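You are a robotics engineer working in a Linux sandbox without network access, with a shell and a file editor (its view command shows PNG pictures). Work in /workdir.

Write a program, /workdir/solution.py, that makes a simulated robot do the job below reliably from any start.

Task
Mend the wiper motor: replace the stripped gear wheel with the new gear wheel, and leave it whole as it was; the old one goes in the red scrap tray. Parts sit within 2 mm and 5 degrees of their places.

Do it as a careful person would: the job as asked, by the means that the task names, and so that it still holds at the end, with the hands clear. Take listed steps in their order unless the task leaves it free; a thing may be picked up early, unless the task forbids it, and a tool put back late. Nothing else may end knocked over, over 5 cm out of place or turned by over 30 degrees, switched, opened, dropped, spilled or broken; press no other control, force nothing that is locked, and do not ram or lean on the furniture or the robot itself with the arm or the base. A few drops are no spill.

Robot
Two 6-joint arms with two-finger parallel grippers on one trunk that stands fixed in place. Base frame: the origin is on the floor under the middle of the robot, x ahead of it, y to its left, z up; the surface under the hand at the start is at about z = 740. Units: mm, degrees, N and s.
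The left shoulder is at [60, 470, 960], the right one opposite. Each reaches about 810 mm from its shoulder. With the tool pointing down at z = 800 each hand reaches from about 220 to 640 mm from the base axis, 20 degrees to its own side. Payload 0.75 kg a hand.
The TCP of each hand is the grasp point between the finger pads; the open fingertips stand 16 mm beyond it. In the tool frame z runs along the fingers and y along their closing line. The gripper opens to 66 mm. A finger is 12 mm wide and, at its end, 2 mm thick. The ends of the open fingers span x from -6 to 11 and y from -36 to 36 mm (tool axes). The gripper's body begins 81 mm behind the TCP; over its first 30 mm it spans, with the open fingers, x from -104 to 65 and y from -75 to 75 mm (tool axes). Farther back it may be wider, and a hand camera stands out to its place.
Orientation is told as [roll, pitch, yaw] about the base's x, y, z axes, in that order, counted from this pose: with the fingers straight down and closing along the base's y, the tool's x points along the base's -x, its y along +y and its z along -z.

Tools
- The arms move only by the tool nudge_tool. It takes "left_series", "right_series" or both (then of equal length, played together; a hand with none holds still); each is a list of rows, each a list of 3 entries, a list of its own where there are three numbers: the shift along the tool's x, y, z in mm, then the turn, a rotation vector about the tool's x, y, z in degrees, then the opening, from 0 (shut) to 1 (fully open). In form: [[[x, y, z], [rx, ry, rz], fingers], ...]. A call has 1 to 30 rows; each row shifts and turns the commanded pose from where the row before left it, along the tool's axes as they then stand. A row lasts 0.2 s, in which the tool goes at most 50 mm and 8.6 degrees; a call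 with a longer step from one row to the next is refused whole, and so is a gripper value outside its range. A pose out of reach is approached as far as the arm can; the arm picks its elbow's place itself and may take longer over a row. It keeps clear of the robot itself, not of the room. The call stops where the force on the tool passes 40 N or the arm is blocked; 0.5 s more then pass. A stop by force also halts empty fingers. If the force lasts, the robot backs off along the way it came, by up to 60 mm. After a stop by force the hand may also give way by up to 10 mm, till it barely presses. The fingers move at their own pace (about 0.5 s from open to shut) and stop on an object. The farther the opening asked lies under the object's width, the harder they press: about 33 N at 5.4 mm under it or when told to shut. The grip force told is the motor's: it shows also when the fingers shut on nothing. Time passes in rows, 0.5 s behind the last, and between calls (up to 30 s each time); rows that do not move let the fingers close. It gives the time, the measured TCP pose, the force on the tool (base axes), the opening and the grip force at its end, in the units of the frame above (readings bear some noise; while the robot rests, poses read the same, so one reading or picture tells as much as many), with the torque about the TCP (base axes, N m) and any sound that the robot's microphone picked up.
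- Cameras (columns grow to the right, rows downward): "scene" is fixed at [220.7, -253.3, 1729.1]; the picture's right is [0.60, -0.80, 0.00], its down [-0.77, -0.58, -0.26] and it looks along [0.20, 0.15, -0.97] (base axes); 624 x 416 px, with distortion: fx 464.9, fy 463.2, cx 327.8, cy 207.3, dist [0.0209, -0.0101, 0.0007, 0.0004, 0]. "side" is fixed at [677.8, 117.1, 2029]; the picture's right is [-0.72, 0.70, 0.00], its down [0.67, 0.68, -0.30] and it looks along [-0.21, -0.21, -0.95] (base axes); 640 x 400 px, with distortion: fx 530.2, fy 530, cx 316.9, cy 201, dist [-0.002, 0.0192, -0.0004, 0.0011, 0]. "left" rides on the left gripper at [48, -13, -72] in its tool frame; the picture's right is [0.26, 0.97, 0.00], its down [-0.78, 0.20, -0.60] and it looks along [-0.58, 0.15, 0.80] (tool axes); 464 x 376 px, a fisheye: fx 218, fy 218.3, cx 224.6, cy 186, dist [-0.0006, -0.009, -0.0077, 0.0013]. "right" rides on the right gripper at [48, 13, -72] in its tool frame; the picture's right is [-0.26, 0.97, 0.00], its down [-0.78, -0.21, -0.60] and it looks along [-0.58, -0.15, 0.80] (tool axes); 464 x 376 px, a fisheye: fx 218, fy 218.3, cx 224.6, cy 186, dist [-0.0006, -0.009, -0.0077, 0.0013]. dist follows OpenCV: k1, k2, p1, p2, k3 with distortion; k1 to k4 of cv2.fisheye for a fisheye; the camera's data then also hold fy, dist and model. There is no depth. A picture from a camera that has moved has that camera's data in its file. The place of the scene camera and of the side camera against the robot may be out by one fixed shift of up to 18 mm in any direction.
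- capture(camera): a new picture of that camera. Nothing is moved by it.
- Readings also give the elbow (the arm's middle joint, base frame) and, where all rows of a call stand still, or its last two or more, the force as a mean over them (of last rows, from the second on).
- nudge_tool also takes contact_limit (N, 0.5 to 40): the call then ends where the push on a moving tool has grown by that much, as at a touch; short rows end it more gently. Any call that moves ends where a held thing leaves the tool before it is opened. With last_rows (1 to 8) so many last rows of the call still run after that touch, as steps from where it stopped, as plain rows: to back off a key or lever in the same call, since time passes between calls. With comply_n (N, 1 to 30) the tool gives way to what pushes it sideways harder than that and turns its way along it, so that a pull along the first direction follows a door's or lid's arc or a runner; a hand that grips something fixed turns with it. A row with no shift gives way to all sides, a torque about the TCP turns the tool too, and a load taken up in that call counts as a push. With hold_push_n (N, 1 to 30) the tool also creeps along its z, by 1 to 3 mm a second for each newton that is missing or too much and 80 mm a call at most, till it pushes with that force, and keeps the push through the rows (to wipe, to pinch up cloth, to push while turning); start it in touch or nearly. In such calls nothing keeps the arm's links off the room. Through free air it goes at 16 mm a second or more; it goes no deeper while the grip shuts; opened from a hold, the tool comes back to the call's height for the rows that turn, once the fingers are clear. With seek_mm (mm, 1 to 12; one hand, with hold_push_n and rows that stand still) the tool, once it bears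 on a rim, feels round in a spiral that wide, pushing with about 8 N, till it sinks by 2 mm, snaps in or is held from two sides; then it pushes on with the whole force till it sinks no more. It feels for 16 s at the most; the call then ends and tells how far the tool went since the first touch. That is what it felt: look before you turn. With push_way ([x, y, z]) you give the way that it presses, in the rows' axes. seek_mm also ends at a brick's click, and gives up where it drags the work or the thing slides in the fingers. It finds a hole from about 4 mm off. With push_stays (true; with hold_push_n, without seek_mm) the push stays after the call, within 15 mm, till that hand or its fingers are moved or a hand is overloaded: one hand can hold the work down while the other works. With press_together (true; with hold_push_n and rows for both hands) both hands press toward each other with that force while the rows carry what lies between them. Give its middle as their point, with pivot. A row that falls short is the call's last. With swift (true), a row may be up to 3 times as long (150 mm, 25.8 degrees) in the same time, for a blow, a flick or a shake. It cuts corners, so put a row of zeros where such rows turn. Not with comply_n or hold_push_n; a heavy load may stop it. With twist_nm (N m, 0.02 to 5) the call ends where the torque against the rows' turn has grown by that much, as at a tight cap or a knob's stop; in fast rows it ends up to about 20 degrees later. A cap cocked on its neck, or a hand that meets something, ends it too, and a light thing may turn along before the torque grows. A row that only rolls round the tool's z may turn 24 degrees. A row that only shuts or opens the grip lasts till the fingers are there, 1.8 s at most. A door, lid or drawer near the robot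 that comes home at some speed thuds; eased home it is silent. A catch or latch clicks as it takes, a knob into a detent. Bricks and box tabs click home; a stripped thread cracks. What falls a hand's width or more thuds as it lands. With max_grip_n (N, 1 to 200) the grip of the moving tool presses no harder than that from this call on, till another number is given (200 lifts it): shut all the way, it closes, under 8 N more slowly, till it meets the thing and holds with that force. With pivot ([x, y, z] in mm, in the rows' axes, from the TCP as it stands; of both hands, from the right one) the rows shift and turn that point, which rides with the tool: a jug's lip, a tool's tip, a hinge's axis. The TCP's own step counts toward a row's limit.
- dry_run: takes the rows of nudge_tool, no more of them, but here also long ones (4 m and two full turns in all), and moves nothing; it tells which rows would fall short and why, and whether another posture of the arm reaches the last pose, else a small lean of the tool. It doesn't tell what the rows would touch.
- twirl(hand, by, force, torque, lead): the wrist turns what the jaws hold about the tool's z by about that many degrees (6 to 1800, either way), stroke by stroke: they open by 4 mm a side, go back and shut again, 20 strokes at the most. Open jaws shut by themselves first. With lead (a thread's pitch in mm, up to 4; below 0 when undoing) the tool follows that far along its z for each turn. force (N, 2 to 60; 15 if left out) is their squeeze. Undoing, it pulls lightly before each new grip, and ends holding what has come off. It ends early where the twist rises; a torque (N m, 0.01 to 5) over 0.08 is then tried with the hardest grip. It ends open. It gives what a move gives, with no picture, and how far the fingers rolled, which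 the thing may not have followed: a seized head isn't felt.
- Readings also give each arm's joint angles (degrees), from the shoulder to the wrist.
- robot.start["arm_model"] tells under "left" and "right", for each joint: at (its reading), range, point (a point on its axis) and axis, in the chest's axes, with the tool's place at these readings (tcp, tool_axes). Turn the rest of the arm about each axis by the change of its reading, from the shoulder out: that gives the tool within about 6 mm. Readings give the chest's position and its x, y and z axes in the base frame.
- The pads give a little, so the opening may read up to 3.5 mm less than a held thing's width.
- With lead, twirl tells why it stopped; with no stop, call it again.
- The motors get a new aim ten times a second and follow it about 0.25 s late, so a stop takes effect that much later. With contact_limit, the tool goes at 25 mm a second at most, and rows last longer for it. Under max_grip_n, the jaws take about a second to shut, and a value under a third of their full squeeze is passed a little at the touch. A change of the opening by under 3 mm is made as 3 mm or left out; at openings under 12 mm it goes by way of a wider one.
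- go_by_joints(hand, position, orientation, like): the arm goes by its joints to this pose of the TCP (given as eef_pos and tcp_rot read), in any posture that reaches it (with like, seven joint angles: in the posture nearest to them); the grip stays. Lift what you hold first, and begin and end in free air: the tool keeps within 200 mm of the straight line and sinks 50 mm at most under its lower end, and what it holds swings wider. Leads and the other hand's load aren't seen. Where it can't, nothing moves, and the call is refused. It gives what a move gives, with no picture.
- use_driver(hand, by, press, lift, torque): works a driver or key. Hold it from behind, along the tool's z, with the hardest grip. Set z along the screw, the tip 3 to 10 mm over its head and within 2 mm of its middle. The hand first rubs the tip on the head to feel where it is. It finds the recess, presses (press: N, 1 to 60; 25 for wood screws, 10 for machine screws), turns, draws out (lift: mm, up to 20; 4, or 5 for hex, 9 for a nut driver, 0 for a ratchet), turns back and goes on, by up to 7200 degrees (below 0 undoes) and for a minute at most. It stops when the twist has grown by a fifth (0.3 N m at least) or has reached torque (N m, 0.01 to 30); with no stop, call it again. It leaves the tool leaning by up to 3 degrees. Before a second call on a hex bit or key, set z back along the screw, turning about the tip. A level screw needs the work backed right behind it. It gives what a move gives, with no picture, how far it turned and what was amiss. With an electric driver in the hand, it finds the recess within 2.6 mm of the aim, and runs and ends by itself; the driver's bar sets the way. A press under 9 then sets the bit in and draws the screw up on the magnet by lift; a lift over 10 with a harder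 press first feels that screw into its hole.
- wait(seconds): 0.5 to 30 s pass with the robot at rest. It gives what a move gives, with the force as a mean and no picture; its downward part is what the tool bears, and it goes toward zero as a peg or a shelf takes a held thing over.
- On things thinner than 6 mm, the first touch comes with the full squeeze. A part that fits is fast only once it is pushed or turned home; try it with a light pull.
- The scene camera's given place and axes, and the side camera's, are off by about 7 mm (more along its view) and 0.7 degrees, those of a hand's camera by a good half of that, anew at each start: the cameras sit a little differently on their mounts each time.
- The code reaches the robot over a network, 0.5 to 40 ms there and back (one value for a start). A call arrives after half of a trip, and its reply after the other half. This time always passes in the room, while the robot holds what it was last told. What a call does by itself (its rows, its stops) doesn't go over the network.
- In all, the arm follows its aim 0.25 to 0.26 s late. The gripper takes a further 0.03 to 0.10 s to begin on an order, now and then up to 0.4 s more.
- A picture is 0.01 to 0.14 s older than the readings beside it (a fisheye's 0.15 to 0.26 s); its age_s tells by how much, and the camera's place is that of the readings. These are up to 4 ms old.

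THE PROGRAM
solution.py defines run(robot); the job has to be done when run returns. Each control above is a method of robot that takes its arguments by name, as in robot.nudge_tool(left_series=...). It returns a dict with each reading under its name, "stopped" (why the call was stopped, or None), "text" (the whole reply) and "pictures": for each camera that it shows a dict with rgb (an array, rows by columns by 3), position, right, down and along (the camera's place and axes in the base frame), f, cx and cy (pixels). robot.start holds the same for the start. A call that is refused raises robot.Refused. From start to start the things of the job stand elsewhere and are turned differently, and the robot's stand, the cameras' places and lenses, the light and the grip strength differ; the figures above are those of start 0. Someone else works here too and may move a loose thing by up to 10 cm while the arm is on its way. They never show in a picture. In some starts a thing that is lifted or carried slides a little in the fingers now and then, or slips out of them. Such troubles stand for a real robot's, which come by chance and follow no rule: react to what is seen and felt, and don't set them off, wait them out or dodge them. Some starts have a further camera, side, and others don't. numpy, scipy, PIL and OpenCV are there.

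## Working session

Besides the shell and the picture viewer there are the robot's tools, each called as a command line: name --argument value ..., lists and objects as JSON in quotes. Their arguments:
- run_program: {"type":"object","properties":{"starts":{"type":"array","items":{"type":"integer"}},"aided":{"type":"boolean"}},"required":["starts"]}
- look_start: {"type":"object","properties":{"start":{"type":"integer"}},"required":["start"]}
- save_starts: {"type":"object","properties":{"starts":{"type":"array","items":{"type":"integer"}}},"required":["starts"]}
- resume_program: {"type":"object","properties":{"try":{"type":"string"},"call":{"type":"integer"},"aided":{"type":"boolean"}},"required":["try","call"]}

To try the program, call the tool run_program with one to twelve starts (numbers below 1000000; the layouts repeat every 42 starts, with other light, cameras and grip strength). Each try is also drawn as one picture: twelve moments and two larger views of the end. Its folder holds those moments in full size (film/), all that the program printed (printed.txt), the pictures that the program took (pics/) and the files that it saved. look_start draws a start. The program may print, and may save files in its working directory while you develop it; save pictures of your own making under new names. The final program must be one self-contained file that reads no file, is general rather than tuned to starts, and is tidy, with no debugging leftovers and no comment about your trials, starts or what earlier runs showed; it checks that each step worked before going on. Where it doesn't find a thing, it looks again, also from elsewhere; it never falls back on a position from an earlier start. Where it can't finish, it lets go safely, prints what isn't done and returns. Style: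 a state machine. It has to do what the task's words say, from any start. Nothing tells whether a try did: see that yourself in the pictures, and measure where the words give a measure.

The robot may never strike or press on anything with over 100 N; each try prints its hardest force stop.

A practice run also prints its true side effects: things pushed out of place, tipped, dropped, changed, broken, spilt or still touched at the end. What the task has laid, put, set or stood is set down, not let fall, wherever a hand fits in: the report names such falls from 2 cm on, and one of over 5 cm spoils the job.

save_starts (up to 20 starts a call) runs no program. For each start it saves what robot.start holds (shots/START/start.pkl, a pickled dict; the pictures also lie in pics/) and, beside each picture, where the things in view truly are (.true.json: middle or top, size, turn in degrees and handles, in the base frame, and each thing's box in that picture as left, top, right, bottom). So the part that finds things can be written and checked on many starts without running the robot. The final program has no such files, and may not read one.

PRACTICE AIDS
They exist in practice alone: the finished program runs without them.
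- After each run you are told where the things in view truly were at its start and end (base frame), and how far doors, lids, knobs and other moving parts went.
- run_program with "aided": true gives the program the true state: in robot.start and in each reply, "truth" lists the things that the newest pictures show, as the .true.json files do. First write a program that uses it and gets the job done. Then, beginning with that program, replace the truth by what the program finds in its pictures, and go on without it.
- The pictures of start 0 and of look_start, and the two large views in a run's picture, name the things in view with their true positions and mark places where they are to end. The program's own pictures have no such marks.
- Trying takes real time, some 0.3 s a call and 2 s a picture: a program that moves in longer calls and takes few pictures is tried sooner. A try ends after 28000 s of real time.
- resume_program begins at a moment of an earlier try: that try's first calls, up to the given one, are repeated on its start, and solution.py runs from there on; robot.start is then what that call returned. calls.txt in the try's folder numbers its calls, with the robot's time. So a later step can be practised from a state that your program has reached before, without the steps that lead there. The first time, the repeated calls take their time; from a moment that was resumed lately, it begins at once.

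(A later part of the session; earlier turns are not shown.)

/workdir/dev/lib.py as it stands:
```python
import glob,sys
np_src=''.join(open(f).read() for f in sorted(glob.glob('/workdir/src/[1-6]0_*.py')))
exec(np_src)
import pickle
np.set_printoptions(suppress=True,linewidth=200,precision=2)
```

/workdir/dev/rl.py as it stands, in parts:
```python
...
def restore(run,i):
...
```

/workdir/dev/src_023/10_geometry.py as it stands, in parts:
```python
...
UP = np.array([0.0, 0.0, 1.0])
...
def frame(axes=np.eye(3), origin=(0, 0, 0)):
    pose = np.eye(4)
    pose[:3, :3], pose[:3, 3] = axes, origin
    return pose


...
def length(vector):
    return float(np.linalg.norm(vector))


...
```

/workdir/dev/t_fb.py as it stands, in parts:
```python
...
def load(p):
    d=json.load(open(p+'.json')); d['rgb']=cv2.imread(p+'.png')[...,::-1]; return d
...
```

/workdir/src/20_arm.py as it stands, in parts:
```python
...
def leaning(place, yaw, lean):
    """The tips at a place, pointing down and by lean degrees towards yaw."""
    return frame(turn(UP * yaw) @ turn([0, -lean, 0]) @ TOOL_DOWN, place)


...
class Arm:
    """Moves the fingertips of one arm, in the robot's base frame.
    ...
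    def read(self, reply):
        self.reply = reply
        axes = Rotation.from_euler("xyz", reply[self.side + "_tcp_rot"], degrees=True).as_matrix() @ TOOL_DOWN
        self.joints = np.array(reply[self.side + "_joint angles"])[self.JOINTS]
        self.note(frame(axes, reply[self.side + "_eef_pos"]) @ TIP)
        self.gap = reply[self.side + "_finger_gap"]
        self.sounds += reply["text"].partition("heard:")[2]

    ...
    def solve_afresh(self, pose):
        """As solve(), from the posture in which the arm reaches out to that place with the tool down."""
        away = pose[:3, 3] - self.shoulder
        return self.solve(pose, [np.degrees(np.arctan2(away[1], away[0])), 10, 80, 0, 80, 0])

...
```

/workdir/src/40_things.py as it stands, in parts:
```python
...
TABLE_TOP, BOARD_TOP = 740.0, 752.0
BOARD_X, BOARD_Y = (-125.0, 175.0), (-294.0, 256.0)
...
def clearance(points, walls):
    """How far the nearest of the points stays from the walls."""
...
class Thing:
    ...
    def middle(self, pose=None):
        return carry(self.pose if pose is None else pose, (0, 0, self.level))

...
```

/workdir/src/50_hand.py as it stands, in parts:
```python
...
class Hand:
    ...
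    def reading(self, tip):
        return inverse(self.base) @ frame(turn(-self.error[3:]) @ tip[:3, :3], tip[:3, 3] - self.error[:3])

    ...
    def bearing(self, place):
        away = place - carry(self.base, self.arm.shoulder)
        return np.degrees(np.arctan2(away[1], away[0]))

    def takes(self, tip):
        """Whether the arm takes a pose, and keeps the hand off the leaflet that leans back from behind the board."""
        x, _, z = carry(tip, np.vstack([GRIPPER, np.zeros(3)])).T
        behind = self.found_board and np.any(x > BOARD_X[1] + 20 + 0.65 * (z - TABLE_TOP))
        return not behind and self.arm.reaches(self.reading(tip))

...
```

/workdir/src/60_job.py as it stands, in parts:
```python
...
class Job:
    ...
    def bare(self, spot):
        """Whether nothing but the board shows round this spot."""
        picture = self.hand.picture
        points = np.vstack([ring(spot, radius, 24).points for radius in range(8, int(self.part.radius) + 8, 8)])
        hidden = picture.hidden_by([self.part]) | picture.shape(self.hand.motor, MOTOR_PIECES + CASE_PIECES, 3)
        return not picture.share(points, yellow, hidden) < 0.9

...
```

```bash
cd /workdir && python3 - <<'E'
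exec(open('/workdir/dev/rl.py').read())
J,H,e=restore('030_start33',59); part=J.part=J.cover; H.found_board=True
class R:
    start=_START
    def dry_run(s,**k): return {'text':''}
H.arm.robot=R(); H.arm.bias=e['bias']
print(H.base[:3,3], {t.name:None if t.pose is None else t.middle().round() for t in H.things})
walls, edge = H.walls(part), part.radius + 12
spots = [np.array([x, y, BOARD_TOP]) for x in np.arange(BOARD_X[0] + edge, BOARD_X[1] - edge, 8) for y in np.arange(BOARD_Y[0] + edge, BOARD_Y[1] - edge, 8)]
room = [min(clearance(np.array([spot - UP * 200]), walls) - part.radius, 30) for spot in spots]
L=sorted((length(spot[:2]) - 8 * free, *spot) for spot, free in zip(spots, room) if free > 12); print(len(L))
for c,*s in L[:60:4]+L[60::25]:
    s=np.array(s); over=leaning(s+UP*80,H.bearing(s),0); print(round(c),s[:2],H.takes(over),J.bare(s),H.arm.solve_afresh(H.reading(over))[0].round())
E
```

```text
[-379.32   -7.69    0.  ] {'stripped gear wheel': array([ -0.,   0., 789.]), 'new gear wheel': array([-73., -99., 778.]), 'contact disc': array([  0.,   0., 804.]), 'cover': array([  1.,   5., 827.]), 'scrap tray': array([  80., -225.,  767.])}
357
-125 [-45. 106.] False True [65. 70. 14.  0. 96. -0.]
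-123 [-13. 114.] False True [62. 70. 13.  0. 96. -0.]
-122 [-77.  90.] False True [67. 68. 16.  0. 95. -0.]
-120 [-69.  98.] False True [66. 69. 16.  0. 96. -0.]
-118 [ 43. 114.] False True [58. 71. 11.  0. 91. -0.]
-118 [ 11. 122.] False True [61. 70. 12.  0. 95. -0.]
-117 [123.  -6.] False True [47. 70. 14.  0. 96. -0.]
-116 [123. -14.] False True [46. 69. 15.  0. 96. -0.]
-115 [-29. 122.] False True [64. 70. 13.  0. 96. -0.]
-114 [-69. 106.] False True [67. 69. 15.  0. 96. -0.]
-111 [ 43. 122.] False True [59. 74.  3.  0. 98. -0.]
-110 [ 11. 130.] False True [61. 70. 12.  0. 93. -0.]
-109 [115.  -6.] False True [47. 69. 15.  0. 96. -0.]
-108 [123. -22.] False True [46. 69. 15.  0. 96. -0.]
-107 [-53. 122.] False True [66. 70. 14.  0. 96. -0.]
-106 [-37. 106.] False True [64. 70. 14.  0. 96. -0.]
-95 [ 43. 138.] False True [59. 70. 11.  0. 94. -0.]
-86 [ 11. 154.] False True [62. 70. 11.  0. 93. -0.]
-77 [-21. 162.] False True [65. 71. 11.  0. 89. -0.]
-69 [-21. 170.] False True [65. 70. 11.  0. 93. -0.]
-61 [ 19. 178.] False True [63. 70. 10.  0. 96. -0.]
-53 [107.  -6.] False True [48. 69. 15.  0. 96. -0.]
-46 [ 11. 194.] False True [64. 70. 10.  0. 97. -0.]
-38 [ 11. 202.] False True [64. 69. 10.  0. 97. -0.]
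-30 [-77.  66.] False True [66. 66. 20.  0. 94. -0.]
-17 [107. -22.] False True [47. 69. 16.  0. 95. -0.]
2 [123. -46.] False True [44. 68. 16.  0. 95. -0.]
```

```bash
cd /workdir && python3 - <<'E'
exec(open('/workdir/dev/rl.py').read())
import collections
c=collections.Counter()
for f in glob.glob('shots/*/start.pkl'):
    class R: start=pickle.load(open(f,'rb'))
    a=Arm(R,'right'); c[tuple(np.round(a.shoulder,-1))]+=1
print(c)
J,H,e=restore('030_start33',59); part=J.part=J.cover; H.found_board=True
class R:
    start=_START
    def dry_run(s,**k): return {'text':''}
H.arm.robot=R()
for x0,y0 in ((377,9),(427,9)):
  H.base=frame(origin=(-x0,-y0,0)); print(x0,y0)
  for x in (123,60,0,-40,-77):
    print(x,[ [int(H.arm.solve_afresh(H.reading(leaning(np.array([x,y,835.]),H.bearing(np.array([x,y,0])),l)))[0][2]) for l in (0,15,25)] for y in (-60,0,60,100,140)])
E
```

```text
Counter({(np.float64(60.0), np.float64(-470.0), np.float64(960.0)): 60})
377 9
123 [[16, 55, 71], [13, 19, 52], [11, 14, 18], [10, 12, 16], [9, 11, 13]]
60 [[48, 73, 86], [16, 54, 70], [13, 18, 48], [11, 15, 1], [10, 13, 16]]
0 [[66, 86, 97], [41, 69, 82], [15, 45, 64], [12, 17, 46], [10, 15, 19]]
-40 [[75, 93, 103], [53, 77, 89], [16, 56, 71], [14, 32, 56], [11, 16, 33]]
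-77 [[81, 98, 108], [62, 83, 94], [26, 63, 77], [15, 44, 63], [12, 17, 44]]
427 9
123 [[13, 28, 55], [11, 15, 24], [10, 12, 15], [9, 11, 13], [9, 10, 12]]
60 [[17, 59, 74], [14, 32, 56], [11, 15, 19], [10, 13, 16], [9, 11, 14]]
0 [[51, 75, 88], [17, 57, 72], [13, 13, 51], [11, 15, 24], [10, 13, 16]]
-40 [[63, 84, 95], [36, 67, 80], [14, 41, 62], [12, 17, 43], [11, 14, 18]]
-77 [[72, 90, 101], [50, 74, 87], [16, 53, 69], [13, 25, 53], [11, 15, 27]]
```

```bash
cd /workdir && ls && cat mk.sh && wc -l src/*.py && cat src/10_geometry.py src/20_arm.py
```

```text
dev
mk.sh
pics
runs
shots
solution.py
src
start0
#!/bin/sh
cd /workdir
if [ "$1" = final ]; then cat src/[1-6]0_*.py > solution.py; else cat src/[1-6]0_*.py dev/tail.py $1 > solution.py; fi
python3 -c "import ast;ast.parse(open('solution.py').read())"; wc -l solution.py
   75 src/10_geometry.py
  170 src/20_arm.py
  238 src/30_picture.py
  324 src/40_things.py
  357 src/50_hand.py
  372 src/60_job.py
 1536 total
"""Mend the wiper motor: swap the stripped gear wheel for the new one and close the case again.

All places are told in the board's frame: its origin lies under the gear case, x runs across the board away
from the robot, y along it, and z is the height over the floor.  Each picture of the right hand's camera is
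fitted to the board and the motor, which tells where the fingertips truly are.  Units: mm, degrees, N.
"""
from collections import namedtuple
from itertools import product

import cv2
import numpy as np
from scipy.spatial.transform import Rotation

UP = np.array([0.0, 0.0, 1.0])


# ---------------------------------------------------------------------------------------------- geometry

def turn(rotvec):
    return Rotation.from_rotvec(rotvec, degrees=True).as_matrix()


def rotvec(matrix):
    return Rotation.from_matrix(matrix).as_rotvec(degrees=True)


def frame(axes=np.eye(3), origin=(0, 0, 0)):
    pose = np.eye(4)
    pose[:3, :3], pose[:3, 3] = axes, origin
    return pose


def inverse(pose):
    return frame(pose[:3, :3].T, -pose[:3, :3].T @ pose[:3, 3])


def carry(pose, points):
    return np.asarray(points, float) @ pose[:3, :3].T + pose[:3, 3]


def offset(pose, step):
    """The pose shifted by step[:3] and turned about its own origin by step[3:], both in the parent's axes."""
    step = np.asarray(step, float)
    axes = turn(step[3:]) @ pose[:3, :3] if len(step) > 3 else pose[:3, :3]
    return frame(axes, pose[:3, 3] + step[:3])


def difference(start, end):
    """The step with which offset() leads from start to end."""
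    return np.r_[end[:3, 3] - start[:3, 3], rotvec(end[:3, :3] @ start[:3, :3].T)]


def length(vector):
    return float(np.linalg.norm(vector))


def unit(vectors):
    return vectors / (np.linalg.norm(vectors, axis=-1, keepdims=True) + 1e-12)


def angle(a, b):
    return float(np.degrees(np.arccos(np.clip(unit(a) @ unit(b), -1, 1))))


def swing(a, b):
    """The shortest turn that takes direction a to direction b."""
    axis = np.cross(a, b)
    return turn(unit(axis if length(axis) > 1e-9 else np.cross(a, [0.6, 0.8, 0.0])) * angle(a, b))


def square(axes):
    u, _, vt = np.linalg.svd(np.asarray(axes, float))
    return u @ vt


# --------------------------------------------------------------------------------------------------- arm

TOOL_DOWN = np.diag([-1.0, 1.0, -1.0])
TIP = frame(origin=(3.8, 0.0, 16.5))          # the middle between the fingertips, in the tool's frame
FULL_GAP = 66.0


def leaning(place, yaw, lean):
    """The tips at a place, pointing down and by lean degrees towards yaw."""
    return frame(turn(UP * yaw) @ turn([0, -lean, 0]) @ TOOL_DOWN, place)


def row_between(start, end, opening):
    """The row of nudge_tool that takes the tips from one pose to another."""
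    step = TIP @ inverse(start) @ end @ inverse(TIP)
    return [step[:3, 3].tolist(), rotvec(step[:3, :3]).tolist(), float(opening)]


class Arm:
    """Moves the fingertips of one arm, in the robot's base frame.

    Friction holds each joint until its command leads it by some angle, most of all the shoulder when it lifts,
    and the commands drift.  Both are learnt from the readings and made up for, so that the tips keep their line.
    """

    JOINTS = [0, 1, 3, 4, 5, 6]
    FINE = np.array([0.02, 0.03, 0.05, 0.1, 0.06, 0.2])         # travel too small to ask of a joint
    FRICTION = np.array([0.13, 0.3, 0.2, 0.1, 0.2, 0.15])       # the lead that sets a joint going
    STIFFNESS = np.array([4.0, 3.6, 5.2, 2.3, 2.3, 2.3])        # N m a degree

    def __init__(self, robot, side):
        self.robot, self.side = robot, side
        model = robot.start["arm_model"][side]
        chest = frame(square(np.transpose(robot.start["chest axes"])), robot.start["chest position"])
        self.zero = np.array(model["at"])[self.JOINTS]
        self.limits = np.array(model["range"])[self.JOINTS]
        self.pivots = carry(chest, np.array(model["point"])[self.JOINTS])
        self.axes = unit(np.array(model["axis"])[self.JOINTS]) @ chest[:3, :3].T
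        self.home = chest @ frame(square(np.transpose(model["tool_axes"])), model["tcp"]) @ TIP
        self.shoulder = self.pivots[1]
        self.bias = np.zeros(6)                 # from each joint's reading to its true angle
        self.drift, self.sounds = np.zeros(6), ""
        self.heave = 3.5                        # the lifting shoulder's further lead, for each metre of reach
        self.read(robot.start)
        self.command, self.opening = self.told, 1.0

    def read(self, reply):
        self.reply = reply
        axes = Rotation.from_euler("xyz", reply[self.side + "_tcp_rot"], degrees=True).as_matrix() @ TOOL_DOWN
        self.joints = np.array(reply[self.side + "_joint angles"])[self.JOINTS]
        self.note(frame(axes, reply[self.side + "_eef_pos"]) @ TIP)
        self.gap = reply[self.side + "_finger_gap"]
        self.sounds += reply["text"].partition("heard:")[2]

    def note(self, told):
        """Takes the pose of the tips as the motors tell it, and corrects it."""
        self.told, self.joints = told, self.solve(told, self.joints)[0] + self.bias
        self.pose = self.forward(self.joints)[0]

    def forward(self, joints):
        """The pose of the tips at these joint angles, and its change per degree of each joint."""
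        chain, axes, pivots = np.eye(4), [], []
        for axis, pivot, change in zip(self.axes, self.pivots, joints - self.zero):
            axes.append(chain[:3, :3] @ axis)
            pivots.append(carry(chain, pivot))
            spin = turn(axis * change)
            chain = chain @ frame(spin, pivot - spin @ pivot)
        pose = chain @ self.home
        return pose, np.vstack([np.radians(np.cross(axes, pose[:3, 3] - pivots)).T, np.transpose(axes)])

    def solve(self, pose, joints):
        """Joint angles for a pose, near the given ones, and whether they reach it with room to spare."""
        joints = np.array(joints, float)
        for _ in range(40):
            now, slope = self.forward(joints)
            change = np.linalg.solve(slope.T @ slope + 1e-4 * np.eye(6), slope.T @ difference(now, pose))
            joints += change / max(1.0, np.abs(change).max() / 12)
            if np.abs(change).max() < 2e-3:
                inside = np.all((joints > self.limits[:, 0] + 4) & (joints < self.limits[:, 1] - 4))
                return joints, bool(inside and joints[2] > 10)
        return joints, False

    def solve_afresh(self, pose):
        """As solve(), from the posture in which the arm reaches out to that place with the tool down."""
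        away = pose[:3, 3] - self.shoulder
        return self.solve(pose, [np.degrees(np.arctan2(away[1], away[0])), 10, 80, 0, 80, 0])

    def reaches(self, pose):
        """Whether the arm takes the pose with its joints well bent, and bent the usual way, and clear of the trunk."""
        joints, reached = self.solve_afresh(pose)
        if not (reached and joints[2] > 32 and abs(joints[3]) < 110 and joints[4] > 18 and abs(joints[5]) < 160):
            return False
        poses = [self.command] + [self.forward(step - self.bias)[0] for step in np.linspace(self.joints, joints, 9)]
        poses.append(offset(poses[-1], (-8, 0, -4)))
        rows = [row_between(start, end, max(0.6, self.opening)) for start, end in zip(poses, poses[1:])]
        return f" {len(rows)} (row" not in self.robot.dry_run(**{self.side + "_series": rows})["text"]

    def aim(self, joints, travel, push):
        """The command that takes each joint by its travel to these angles, and then pushes with a force."""
        pose, slope = self.forward(joints)
        going = np.sign(travel) * (np.abs(travel) > self.FINE)
        lead = self.drift + self.FRICTION * going + np.degrees(slope[:3]).T @ push / 1000 / self.STIFFNESS
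        lead[1] -= (0.0, 0.1, 1.0)[1 - int(going[1])] * self.heave * length((pose[:3, 3] - self.shoulder)[:2]) / 1000
        return self.forward(joints - self.bias + lead)[0]

    def send(self, poses):
        """Commands one row for each pose, or several where it is a long way."""
        rows = []
        for pose in poses:
            shift, spin, _ = row_between(self.command, pose, 0)
            parts = int(max(length(shift) / 45, length(spin) / 8)) + 1
            start, whole = self.command, difference(self.command, pose)
            for part in range(1, parts + 1):
                target = offset(start, whole * part / parts)
                rows.append(row_between(self.command, target, self.opening))
                self.command = target
        for first in range(0, len(rows), 30):
            self.read(self.robot.nudge_tool(**{self.side + "_series": rows[first:first + 30]}))
            if self.reply["stopped"] or "out of reach" in self.reply["text"]:
                self.halt(self.reply["stopped"] or "the arm fell short")

    def halt(self, reason):
        """After a call that was cut short, the commanded pose is where the arm stands."""
        self.command, self.drift = self.told, np.zeros(6)
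        raise Stopped(reason)

    def move(self, goal, pace=25.0, push=None):
        """Goes straight to the goal, at most pace mm a row, and leaves the joints slack.

        A move that may touch something is given a push, which may be nought; if it is held up, it teaches nothing.
        """
        start, way = self.pose, difference(self.pose, goal)
        count = int(max(length(way[:3]) / pace, length(way[3:]) / min(6.0, pace))) + 1
        end, reached = self.solve_afresh(goal) if length(way[3:]) > 30 else self.solve(goal, self.joints)
        if not reached:
            raise OutOfReach(goal[:3, 3].round())
        path = [self.solve(frame(self.forward(guide)[0][:3, :3], place), guide)[0] for guide, place in
                zip(np.linspace(self.joints, end, count + 1), np.linspace(start[:3, 3], goal[:3, 3], count + 1))]
        span = max(1, int(np.ceil(count / max(1.0, length(way[:3]) / 12))))
        travels = [path[min(count, max(row, span))] - path[max(0, row - span)] for row in range(1, count + 1)]
        none = np.zeros(3)
        aims = [self.aim(path[0], travels[0], none)] * (count > 1)
        aims += [self.aim(joints, travel, none) for joints, travel in zip(path[1:], travels)]
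        if push is not None and push.any():
            aims += [self.aim(path[-1], travels[-1], push * share) for share in (0.25, 0.5, 0.75, 1.0)]
        self.send(aims + aims[-1:] * 3 + [self.aim(path[-1], np.zeros(6), none)])
        miss = length(difference(self.pose, goal)[:3])
        if push is None and miss > 14:
            self.send([self.told])
            self.halt("the arm was held up")
        if push is None or (not push.any() and miss < 0.35 * length(way[:3])):
            short = np.clip(path[-1] - self.joints, -0.8, 0.8) * (np.abs(travels[-1]) > self.FINE)
            if travels[-1][1] < 0:
                self.heave = np.clip(self.heave - 0.6 * short[1], 2.0, 6.0)
                short[1] *= 0.4
            self.drift = np.clip(self.drift + 0.6 * short, -2, 2)

    def fingers(self, gap):
        self.opening = min(1.0, gap / FULL_GAP)
        self.send([self.command] * 3)


class Stopped(Exception):
    """The robot ended a move by itself."""


class OutOfReach(Exception):
    """The arm cannot take a pose."""
```

```bash
cd /workdir && cat src/30_picture.py src/40_things.py
```

```text
# ---------------------------------------------------------------------------------------------- pictures

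def brightness(rgb):
    return rgb.mean(-1)


def yellowness(rgb):
    return (2 * rgb[..., 1] - rgb[..., 0] - rgb[..., 2]) / (rgb.sum(-1) + 10)


def warmth(rgb):
    return (rgb[..., 1] - rgb[..., 2]) / (rgb[..., 1] + rgb[..., 2] + 10)


def blueness(rgb):
    return (rgb[..., 2] - rgb[..., 0]) / (rgb[..., 2] + rgb[..., 0] + 20)


def redness(rgb):
    return (rgb[..., 0] - rgb[..., 1]) / (rgb[..., 0] + rgb[..., 1] + 20)


def ramp(value, none, full):
    return np.clip((value - none) / (full - none), 0, 1)


class Picture:
    """One picture of a hand camera, with its fisheye lens."""

    VIEW_RADIUS, LAST_ROW = 226, 275

    def __init__(self, data):
        self.rgb = cv2.GaussianBlur(np.asarray(data["rgb"], np.float32), (0, 0), 0.6)
        self.pose = frame(square(np.transpose([data["right"], data["down"], data["along"]])), data["position"])
        self.focal = np.array([data["f"], data["fy"]])
        self.centre = np.array([data["cx"], data["cy"]])
        self.bend = np.r_[data["dist"][3::-1], 1.0]
        self.hidden = np.ones(self.rgb.shape[:2], np.uint8)
        cv2.circle(self.hidden, tuple(self.centre.astype(int).tolist()), self.VIEW_RADIUS, 0, -1)
        self.hidden[self.LAST_ROW:] = 1

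    def pixels(self, points):
        """Where points of the camera's frame show."""
        radius = np.hypot(points[..., 0], points[..., 1]) + 1e-9
        theta = np.minimum(np.arctan2(radius, points[..., 2]), 1.6)
        scale = theta * np.polyval(self.bend, theta ** 2) / radius
        return points[..., :2] * scale[..., None] * self.focal + self.centre

    def rays(self, pixels):
        flat = (np.asarray(pixels, float) - self.centre) / self.focal
        radius = np.linalg.norm(flat, axis=-1, keepdims=True) + 1e-9
        theta = radius
        for _ in range(5):
            theta = radius / np.polyval(self.bend, theta ** 2)
        return np.concatenate([flat * np.sin(theta) / radius, np.cos(theta)], -1)

    def shape(self, pose, pieces, margin=0):
        """The mask of convex pieces, each a cloud of points in a frame with that pose."""
        mask = np.zeros(self.hidden.shape, np.uint8)
        for piece in pieces:
            points = carry(inverse(self.pose) @ pose, piece)
            points = points[unit(points)[:, 2] > 0.1]
            if len(points) > 2:
                hull = cv2.convexHull(self.pixels(points).round().astype(np.int32))
                cv2.fillConvexPoly(mask, hull, 1)
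                if margin:
                    cv2.polylines(mask, [hull], True, 1, 2 * margin)
        return mask

    def hidden_by(self, things):
        mask = self.hidden.copy()
        for thing in things:
            if thing.pose is not None:
                mask |= self.shape(thing.pose, thing.pieces, 2)
        return mask

    def colours(self, pixels):
        pixels = np.atleast_2d(pixels).astype(np.float32)
        maps = pixels.reshape(-1, pixels.shape[-2], 2)
        return cv2.remap(self.rgb, maps, None, cv2.INTER_LINEAR).reshape(pixels.shape[:-1] + (3,))

    def shows(self, pixels, hidden=None):
        hidden = self.hidden if hidden is None else hidden
        column, row = np.moveaxis(np.round(pixels).astype(int), -1, 0)
        rows, columns = hidden.shape
        inside = (column > 2) & (column < columns - 3) & (row > 2) & (row < rows - 3)
        return inside & (hidden[row.clip(0, rows - 1), column.clip(0, columns - 1)] == 0)

    def share(self, points, likeness, hidden=None):
        """The share of those points that show which have a colour; nothing where few of them show."""
        pixels = self.pixels(carry(inverse(self.pose), points))
        shown = self.shows(pixels, hidden)
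        return likeness(self.colours(pixels))[shown].mean() if shown.mean() > 0.25 else np.nan

    def edges(self, pixels, normals, reach, test, grain):
        """Looks along each normal for the best edge that passes test(inner colour, outer colour).

        Where the edge has teeth, grain pixels apart, the darkest colour along it counts: that finds their roots.
        """
        steps = 0.5 * np.arange(-6 - int(2 * reach), 7 + int(2 * reach))
        line = pixels[:, None] + normals[:, None] * steps[:, None]
        across = (normals[:, ::-1] * [-1, 1])[:, None] * np.maximum(2.5, grain)[:, None, None]
        samples = [self.colours(line + across * share) for share in (-0.4, -0.2, 0.0, 0.2, 0.4)]
        profile = np.min(samples, 0) if grain.any() else np.mean(samples, 0)
        jump = np.linalg.norm(profile[:, 4:-8] - profile[:, 8:-4], axis=2)
        steps = steps[6:-6]
        good = test(profile[:, 1:-11], profile[:, 11:-1]) & (jump > 8)
        good[:, 1:-1] &= (jump[:, 1:-1] >= jump[:, :-2]) & (jump[:, 1:-1] > jump[:, 2:])
        good[:, [0, -1]] = False
        score = good * np.sqrt(jump) * np.exp(-0.5 * (steps / reach) ** 2)
        rows, best = np.arange(len(pixels)), score.argmax(1).clip(1, len(steps) - 2)
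        low, top, high = (jump[rows, best + k] for k in (-1, 0, 1))
        distance = steps[best] + 0.25 * (low - high) / np.minimum(low - 2 * top + high, -1e-6)
        return pixels + normals * distance[:, None], score[rows, best] > 0

    def plan_view(self, height, hidden, cell):
        """The picture as seen from straight above on a level plane: places, colours, and which of them show."""
        x, y = np.meshgrid(*(np.arange(-450, 451, cell) + self.pose[k, 3] for k in (0, 1)), indexing="ij")
        places = np.stack([x, y, np.full(x.shape, height)], -1)
        pixels = self.pixels(carry(inverse(self.pose), places))
        steep = unit(places - self.pose[:3, 3])[..., 2] < -0.35
        return places, self.colours(pixels), steep & self.shows(pixels, hidden)


# A piece of outline: points, their tangents (anticlockwise round the inside, as the camera sees it),
# a test of the colours on its two sides, and the length of its teeth.
Edge = namedtuple("Edge", "points tangents test grain", defaults=[0.0])
# A rigid thing in a picture: place(parameters) is its pose in the camera's frame, outline(eye) its edges from there.
Body = namedtuple("Body", "picture place outline hidden")
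Fit = namedtuple("Fit", "values found sought")


def stroke(start, end, count, test, margin=0.0):
    start, end = np.array(start, float), np.array(end, float)
    shares = margin + (1 - 2 * margin) * (np.arange(count) + 0.5) / count
    return Edge(start + (end - start) * shares[:, None], np.tile(unit(end - start), (count, 1)), test)


def rectangle(xs, ys, z, spacing, test, margin=0.0):
    corners = np.array([(xs[0], ys[0], z), (xs[1], ys[0], z), (xs[1], ys[1], z), (xs[0], ys[1], z)], float)
    return [stroke(a, b, max(1, int(length(b - a) / spacing)), test, margin / length(b - a))
            for a, b in zip(corners, np.roll(corners, -1, 0))]


def ring(centre, radius, count, test=None, grain=0.0):
    turns = np.arange(count) * 2 * np.pi / count
    outward = np.stack([np.cos(turns), np.sin(turns), 0 * turns], 1)
    return Edge(np.array(centre, float) + radius * outward, np.cross(UP, outward), test, grain)


def only(edge, keep):
    return edge._replace(points=edge.points[keep], tangents=edge.tangents[keep])


def facing(edge, eye):
    """How squarely the wall under each point of a level outline faces the eye, from -1 to 1."""
    return (np.cross(edge.tangents, UP) * unit(eye - edge.points)).sum(1)


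def far_side(edge, eye):
    return only(edge, facing(edge, eye) <= 0)


def near_side(edge, eye):
    return only(edge, facing(edge, eye) > 0)


def silhouette(bottom, top, eye):
    """The outline of a drum between two rings, as seen from any side."""
    edges = []
    for edge, side in ((bottom, -1), (top, 1)):
        above = np.sign(eye[2] - edge.points[0, 2])
        edge = only(edge, facing(edge, eye) * above * side <= 0)
        edges.append(edge._replace(tangents=edge.tangents * above))
    return edges


def flanks(radius, bottom, top, test, eye):
    """The two straight edges of a drum's outline."""
    spread = np.degrees(np.arccos(min(1.0, radius / length(eye[:2]))))
    toward = radius * unit(eye * [1, 1, 0])
    return [stroke(*(turn(UP * side * spread) @ toward + UP * z for z in (bottom, top)[::side]),
                   int((top - bottom) / 3), test) for side in (1, -1) if spread and top - bottom > 5]


def beside(edge, tiers, eye):
    """The part of an edge that shows neither before nor behind any of these drums (radius, bottom, top)."""
    sight = edge.points - eye
    nearest, keep = -(sight[:, :2] @ eye[:2]) / (sight[:, :2] ** 2).sum(1), np.ones(len(sight), bool)
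    for radius, *ends in tiers:
        reach = np.clip(nearest, *np.sort(np.subtract(ends, eye[2])[:, None] / sight[:, 2], 0))
        keep &= np.linalg.norm(eye[:2] + sight[:, :2] * reach[:, None], axis=1) > radius + 1
    return only(edge, keep)


def fit(bodies, prior, reaches):
    """Finds the parameters at which the bodies' outlines lie on their pictures' edges.

    prior holds how far each parameter may be from zero; the edges are sought anew within each of the reaches.
    """
    prior = np.asarray(prior, float)
    values = np.zeros(len(prior))
    for reach in reaches:
        matches, sought = [], []
        for body in bodies:
            picture, pose = body.picture, body.place(values)
            parts = [(np.zeros((0, 3)), np.zeros((0, 2)), np.zeros((0, 2)))]
            sought.append(0)
            for edge in body.outline(inverse(pose)[:3, 3]):
                pixels = picture.pixels(carry(pose, edge.points))
                keep = picture.shows(pixels, body.hidden)
                if not keep.any():
                    continue
                edge, pixels = only(edge, keep), pixels[keep]
                along = (picture.pixels(carry(pose, edge.points + 0.1 * edge.tangents)) - pixels) / 0.1
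                normals = unit(along)[:, ::-1] * [-1, 1]
                grain = edge.grain * np.linalg.norm(along, axis=1)
                found, good = picture.edges(pixels, normals, reach, edge.test, grain)
                good &= picture.shows(found, body.hidden)
                parts.append((edge.points[good], found[good], normals[good]))
                sought[-1] += len(pixels)
            matches.append([np.concatenate(column) for column in zip(*parts)])

        def misses(trial):
            return [((body.picture.pixels(carry(body.place(trial), points)) - found) * normals).sum(1)
                    for body, (points, found, normals) in zip(bodies, matches)]

        scale = max(0.4, reach / 5)
        for _ in range(4):
            miss = np.concatenate(misses(values))
            slope = np.stack([np.concatenate(misses(values + step)) - miss
                              for step in 0.01 * np.eye(len(values))], 1) / 0.01
            weight = 1 / (1 + (miss / scale) ** 2) / (2 * scale) ** 2
            normal = slope.T @ (slope * weight[:, None]) + np.diag(prior ** -2)
            values = values - np.linalg.solve(normal, slope.T @ (weight * miss) + values / prior ** 2)
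    return Fit(values, np.array([(np.abs(miss) < 1.0).sum() for miss in misses(values)]), np.array(sought))


# ------------------------------------------------------------------------------- the board and the motor

TABLE_TOP, BOARD_TOP = 740.0, 752.0
BOARD_X, BOARD_Y = (-125.0, 175.0), (-294.0, 256.0)
RESTS = [(-50.4, -204.2, 779.0), (125.2, 111.3, 779.0)]
CASE = frame(turn([0.6, 0.2, 0.0]), (0.0, 0.0, 782.3))     # the motor's frame: the middle of the case's floor
RIM = 18.3

# What stands on the board for good, as upright walls with round ends: start, end, radius, top.
FIXTURES = [((0, 0), (0, 0), 49, 784), ((42, -70), (42, -112), 29, 807), ((42, -50), (42, 22), 9, 792),
            ((25, -89), (59, -89), 25, 783)]
FIXTURES += [(point[:2], point[:2], 4, 801) for point in ring((0, 0, 0), 33, 16).points]
FIXTURES += [(rest[:2], rest[:2], 14, rest[2]) for rest in RESTS]


def yellow_inside(inner, outer):
    return ((warmth(inner) - warmth(outer) > 0.05) & (yellowness(inner) > 0.075) & (redness(outer) < 0.2)
            & (brightness(inner) > 70) & (brightness(outer) > 50))


def shaded_outside(inner, outer):
    return (yellowness(inner) > 0.075) & (brightness(outer) < 0.85 * brightness(inner)) | yellow_inside(inner, outer)


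def grey_inside(inner, outer):
    return (warmth(outer) - warmth(inner) > 0.06) & (warmth(inner) < 0.16)


def white_inside(inner, outer):
    return (inner[..., 2] > 1.15 * outer[..., 2]) & (warmth(inner) < 0.15) & (brightness(inner) > 70)


def pale_inside(inner, outer):
    return (inner[..., 2] > 1.1 * outer[..., 2]) & (warmth(inner) < 0.15) & (brightness(inner) > 45)


def colourless_inside(inner, outer):
    apart = (warmth(outer) - warmth(inner) > 0.035) | (redness(outer) > 0.2) | black_inside(outer, inner)
    on_steel = (warmth(outer) < 0.02) & (warmth(inner) - warmth(outer) > 0.025)
    return (apart | on_steel) & (warmth(inner) < 0.21) & (brightness(inner) > 55)


def black_inside(inner, outer):
    return (brightness(inner) < 0.65 * brightness(outer)) & (brightness(inner) < 100)


def darker_inside(inner, outer):
    return brightness(inner) < 0.88 * brightness(outer)


def blue_inside(inner, outer):
    return (blueness(inner) - blueness(outer) > 0.15) & (blueness(inner) > 0.08)


def blue_outside(inner, outer):
    return blue_inside(outer, inner)


def brass_inside(inner, outer):
    return (warmth(inner) > 0.17) & (redness(inner) > 0.03)


def brown_inside(inner, outer):
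    return (redness(inner) > 0.07) & (redness(inner) < 0.3) & (warmth(inner) > 0.12)


def red_inside(inner, outer):
    return (redness(inner) > 0.28) & (redness(outer) < 0.2)


def yellow(rgb):
    return ramp(yellowness(rgb), 0.055, 0.085) * ramp(warmth(rgb), 0.12, 0.18)


def black(rgb):
    return ramp(brightness(rgb), 115, 90) * ramp(warmth(rgb), 0.14, 0.08) * ramp(np.abs(blueness(rgb)), 0.25, 0.15)


def board_outline(eye):
    edges = [far_side(side, eye) for side in rectangle(BOARD_X, BOARD_Y, BOARD_TOP, 8, yellow_inside)]
    edges += [near_side(side, eye) for side in rectangle(BOARD_X, BOARD_Y, BOARD_TOP, 8, shaded_outside)]
    for rest in RESTS:
        edges += [far_side(ring(rest, 13.4, 20, grey_inside), eye), near_side(ring(rest, 5.5, 12, darker_inside), eye)]
    return edges + rectangle((7.3, 15.4), (-107.2, -70.7), 782.3, 4, white_inside, 1)[:3]


def motor_outline(eye):
    """The label, the tops of two legs, and the rim of the gear case."""
    edges = rectangle((35.9, 48.5), (-109.6, -62.8), 23.7, 3, white_inside, 1)
    for leg in ((-32.2, 27.05, 0.4), (-32.2, -27.0, 0.4)):
        edges += [ring(leg, 6.65, 12, grey_inside), ring(leg, 2.8, 12, darker_inside)]
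    return edges + [ring((0, 0, RIM), 35.8, 50, grey_inside)]


def ground(x, y, margin=0.0):
    """The height of the board or the table at these places; the board counts from a margin inside its edge."""
    inside = np.minimum.reduce([x - BOARD_X[0], BOARD_X[1] - x, y - BOARD_Y[0], BOARD_Y[1] - y]) > margin
    return np.where(inside, BOARD_TOP, TABLE_TOP)


def clearance(points, walls):
    """How far the nearest of the points stays from the walls."""
    least = np.inf
    for start, end, radius, top in walls:
        run, apart = np.subtract(end, start), points[:, :2] - start
        share = np.clip(apart @ run / (run @ run + 1e-9), 0, 1)
        aside = np.linalg.norm(apart - share[:, None] * run, axis=1) - radius
        least = min(least, np.maximum(aside, points[:, 2] - top).min())
    return least


def cloud(corners):
    """Corners and points between them, close enough together to follow the lens's bending."""
    corners = np.array(corners, float)
    shares = np.linspace(0, 0.5, 3)[:, None]
    return (corners[:, None, None] + (corners[None, :, None] - corners[:, None, None]) * shares).reshape(-1, 3)


def box(xs, ys, zs):
    return cloud([(x, y, z) for x in xs for y in ys for z in zs])


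BOARD_PIECES = [np.vstack([ring((x, y, z), 14, 12).points for z in (BOARD_TOP, top)]) for x, y, top in RESTS]
BOARD_PIECES.append(box((7, 77), (-108, -70), (BOARD_TOP, 783)))
MOTOR_PIECES = [box((16, 68), (-136, -50), (-25, 16)), box((32, 52), (-130, -50), (0, 24)),
                box((33, 51), (-50, 28), (-10, 9)), box((-39, -25), (-34, 34), (-30, 1))]
CASE_PIECES = [np.vstack([ring((0, 0, z), 36, 24).points for z in (-6, RIM)])]


# ------------------------------------------------------------------------------------------ loose things

def tilted(*tilts):
    return [turn([0, 0, yaw]) @ turn([0, tilt, 0]) for tilt in tilts for yaw in range(0, 360, 30)]


class Thing:
    """Something loose.  Its frame has its origin at its foot, and z along its axis.

    likeness(rgb) is near 1 on its colour.  That shows at its spots, and from afar within patch mm of its middle,
    which lies level mm up its axis.
    """

    lifts, tilts = (0,), (0.0,)
    play = (1.0, 1.0, 1.0)

    def __init__(self, name):
        self.name, self.pose, self.under, self.seated = name, None, None, False
        self.distance = 30 + 1.3 * self.patch          # from how far above the tips get a good view of it

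    def middle(self, pose=None):
        return carry(self.pose if pose is None else pose, (0, 0, self.level))

    def points(self, pose=None):
        return carry(self.pose if pose is None else pose, np.vstack(self.pieces))

    def rough_outline(self, eye):
        """The edges to find it by from any side; outline(eye) has those to place it by."""
        return self.outline(eye)

    def laid(self, axes, spot):
        """Its pose with these axes, its middle over the spot and its lowest point as high as the spot."""
        pose = frame(axes, spot - axes[:, 2] * self.level)
        return offset(pose, UP * (spot[2] - self.points(pose)[:, 2].min()))

    def gap(self, pose):
        """How far it is off the ground."""
        x, y, z = self.points(pose).T
        return (z - ground(x, y, 4)).min()

    def lurch(self, pose):
        """How much more it would be tilted in the nearest of the ways it rests on level ground."""
        return min((tilt - angle(pose[:3, 2], UP) for tilt in self.tilts), key=abs)

    def oddness(self, pose, walls):
        """0 for a pose in which it rests on level ground, 0.5 if the walls prop it, 1 if nothing bears it."""
        gap = self.gap(pose)
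        unborne = min(abs(gap), abs(min(gap, clearance(self.points(pose), walls))))
        return min(0.5, unborne / 20) + min(0.5, (abs(gap) + abs(self.lurch(pose))) / 30)

    def rested(self, pose, eye):
        """The pose slid along the line of sight till it bears on the ground."""
        sight = self.middle(pose) - eye
        return offset(pose, -sight * self.gap(pose) / sight[2])

    def seen_at(self, pose, eye):
        """Takes a fitted pose; one that is about at rest on the ground is taken to be quite so."""
        if abs(self.lurch(pose)) < 5:
            axes = turn(unit(np.cross(UP, pose[:3, 2])) * self.lurch(pose)) @ pose[:3, :3]
            pose = frame(axes, self.middle(pose) - axes[:, 2] * self.level)
        self.pose = self.rested(pose, eye) if abs(self.gap(pose)) < 8 else pose

    def postures(self, eye, place):
        """The ways it may lie on the ground or on the motor, where its middle shows at this place."""
        poses = [self.rested(frame(axes, place - axes[:, 2] * self.level), eye) for axes in self.turns]
        lifts = self.lifts if clearance(place[None] * [1, 1, 0], FIXTURES) < 20 else (0,)
        return [offset(pose, (eye - place) * lift / (eye - place)[2]) for lift in lifts for pose in poses]


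class Tray(Thing):
    level, patch, floor = 15.0, 50.0, 4.0
    play = (1.0, 1.0, 8.0)
    pieces = [box((-55, 55), (-60, 60), (0, 30))]
    spots = ring((0, 0, 20), 44, 24).points
    turns = [turn([0, 0, yaw]) for yaw in range(0, 180, 20)]

    def likeness(self, rgb):
        return ramp(redness(rgb), 0.2, 0.3) * ramp(warmth(rgb), 0.3, 0.2)

    def outline(self, eye):
        return ([far_side(side, eye) for side in rectangle((-55, 55), (-60, 60), 30, 5, red_inside, 8)]
                + [near_side(side, eye) for side in rectangle((-53, 53), (-58, 58), 1, 5, red_inside, 8)])

    def walls(self):
        corners = carry(self.pose, [(-53, -58, 30), (53, -58, 30), (53, 58, 30), (-53, 58, 30)])
        return [(a[:2], b[:2], 2, max(a[2], b[2])) for a, b in zip(corners, np.roll(corners, 1, 0))]


# Where a part is gripped: its width there, the grip's middle, and the poses it may have in the tips' frame,
# each with a measure of how little it is liked.
Handle = namedtuple("Handle", "width middle holds")


class Part(Thing):
    """A round part of the motor, made of tiers (radius, bottom, top); the last one is its hub.

    Its foot begins to engage entry mm over the floor of the case, and is home at seat mm.
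    """

    lifts, snaps = (0, 25, 48), False
    turns = [np.eye(3)] + tilted(30, 60)

    def __init__(self, name):
        super().__init__(name)
        self.pieces = [np.vstack([ring((0, 0, z), radius, 24).points for z in ends]) for radius, *ends in self.tiers]
        self.radius = max(tier[0] for tier in self.tiers)

    def rough_outline(self, eye):
        edges = []
        for tier in self.tiers:
            radius, *ends = tier
            rims = [ring((0, 0, z), radius, int(2 * radius), self.rough_test) for z in ends]
            edges += [beside(edge, set(self.tiers) - {tier}, eye)
                      for edge in silhouette(*rims, eye) + flanks(*tier, self.rough_test, eye)]
        return edges

    def walls(self):
        return [(self.middle()[:2], self.middle()[:2], self.radius, self.points()[:, 2].max())]

    def handle(self):
        radius, bottom, top = self.tiers[-1]
        middle = UP * (bottom + 0.36 * (top - bottom))
        leans = {15: 0, 5: 12, 25: 12, 35: 24, -10: 45, 45: 50, -25: 70, 55: 90}
        holds = [(inverse(leaning(middle, 0, lean)), dislike) for lean, dislike in leans.items()]
        return Handle(2 * radius, middle, holds)


class Gear(Part):
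    """A wheel that lies on its rim or with its shaft up is gripped by the shaft, across it or along it."""

    tiers = [(5.0, 0.0, 27.0), (29.4, 27.0, 39.0), (8.8, 39.0, 54.0)]
    level, patch, entry, seat, shaft = 33.0, 26.0, 0.4, -26.6, 10.0
    spots, tilts = ring((0, 0, 33), 22, 24).points, (0.0, 46.5, 90.0, 143.0, 180.0)
    over = frame(turn([180, 0, 0]), UP * 2 * level)
    turns = [np.eye(3), over[:3, :3]] + tilted(*tilts[1:-1])

    @property
    def inverted(self):
        return angle(self.pose[:3, 2], UP) > 75

    def outline(self, eye):
        face = ring((0, 0, 39), 28.8, 58, self.test, 3.0)
        return [face] if angle(eye - UP * 39, UP) < 68 else self.rough_outline(eye)

    def handle(self):
        if not self.inverted:
            return super().handle()
        leans = {-65: 0, -70: 5, -60: 5, -15: 90, 0: 95, 15: 100, 30: 115}
        holds = [(inverse(self.over @ leaning(UP * 54, 0, lean) @ frame(origin=UP * 6)), dislike)
                 for lean, dislike in leans.items()]
        return Handle(self.shaft, UP * 12, holds)


class NewGear(Gear):
    test, rough_test = staticmethod(pale_inside), staticmethod(colourless_inside)

    def likeness(self, rgb):
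        return ramp(warmth(rgb), 0.13, 0.09) * ramp(brightness(rgb), 45, 65) * ramp(redness(rgb), 0.15, 0.1)


class OldGear(Gear):
    test = rough_test = staticmethod(brown_inside)

    def likeness(self, rgb):
        return ramp(redness(rgb), 0.07, 0.11) * ramp(redness(rgb), 0.35, 0.27) * ramp(warmth(rgb), 0.13, 0.18)


class Disc(Part):
    tiers = [(24.0, 0.0, 1.7), (13.0, 1.7, 13.0)]
    level, patch, entry, seat = 9.0, 13.0, 28.4, 12.4
    spots = ring((0, 0, 12), 11.5, 24).points

    def likeness(self, rgb):
        return ramp(blueness(rgb), 0.08, 0.2)

    def outline(self, eye):
        return (silhouette(ring((0, 0, 1.8), 13.3, 40, blue_inside), ring((0, 0, 13.25), 12.95, 40, blue_inside), eye)
                + silhouette(*(ring((0, 0, z), 24, 48, brass_inside) for z in (0.9, 1.5)), eye)
                + [near_side(ring((0, 0, 13), 10, 30, blue_outside), eye)])

    rough_outline = outline


class Cover(Part):
    tiers = [(31.0, 0.0, 6.0), (36.0, 6.0, 9.0), (18.6, 9.0, 21.0)]
    level, patch, entry, seat, snaps = 9.0, 33.0, RIM, RIM - 6.0, True
    spots, rough_test = ring((0, 0, 9), 28, 24).points, staticmethod(black_inside)

    def likeness(self, rgb):
        return black(rgb)

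    def outline(self, eye):
        return silhouette(ring((0, 0, 6), 35.6, 80, black_inside), ring((0, 0, 8.9), 35.8, 80, black_inside), eye)
```

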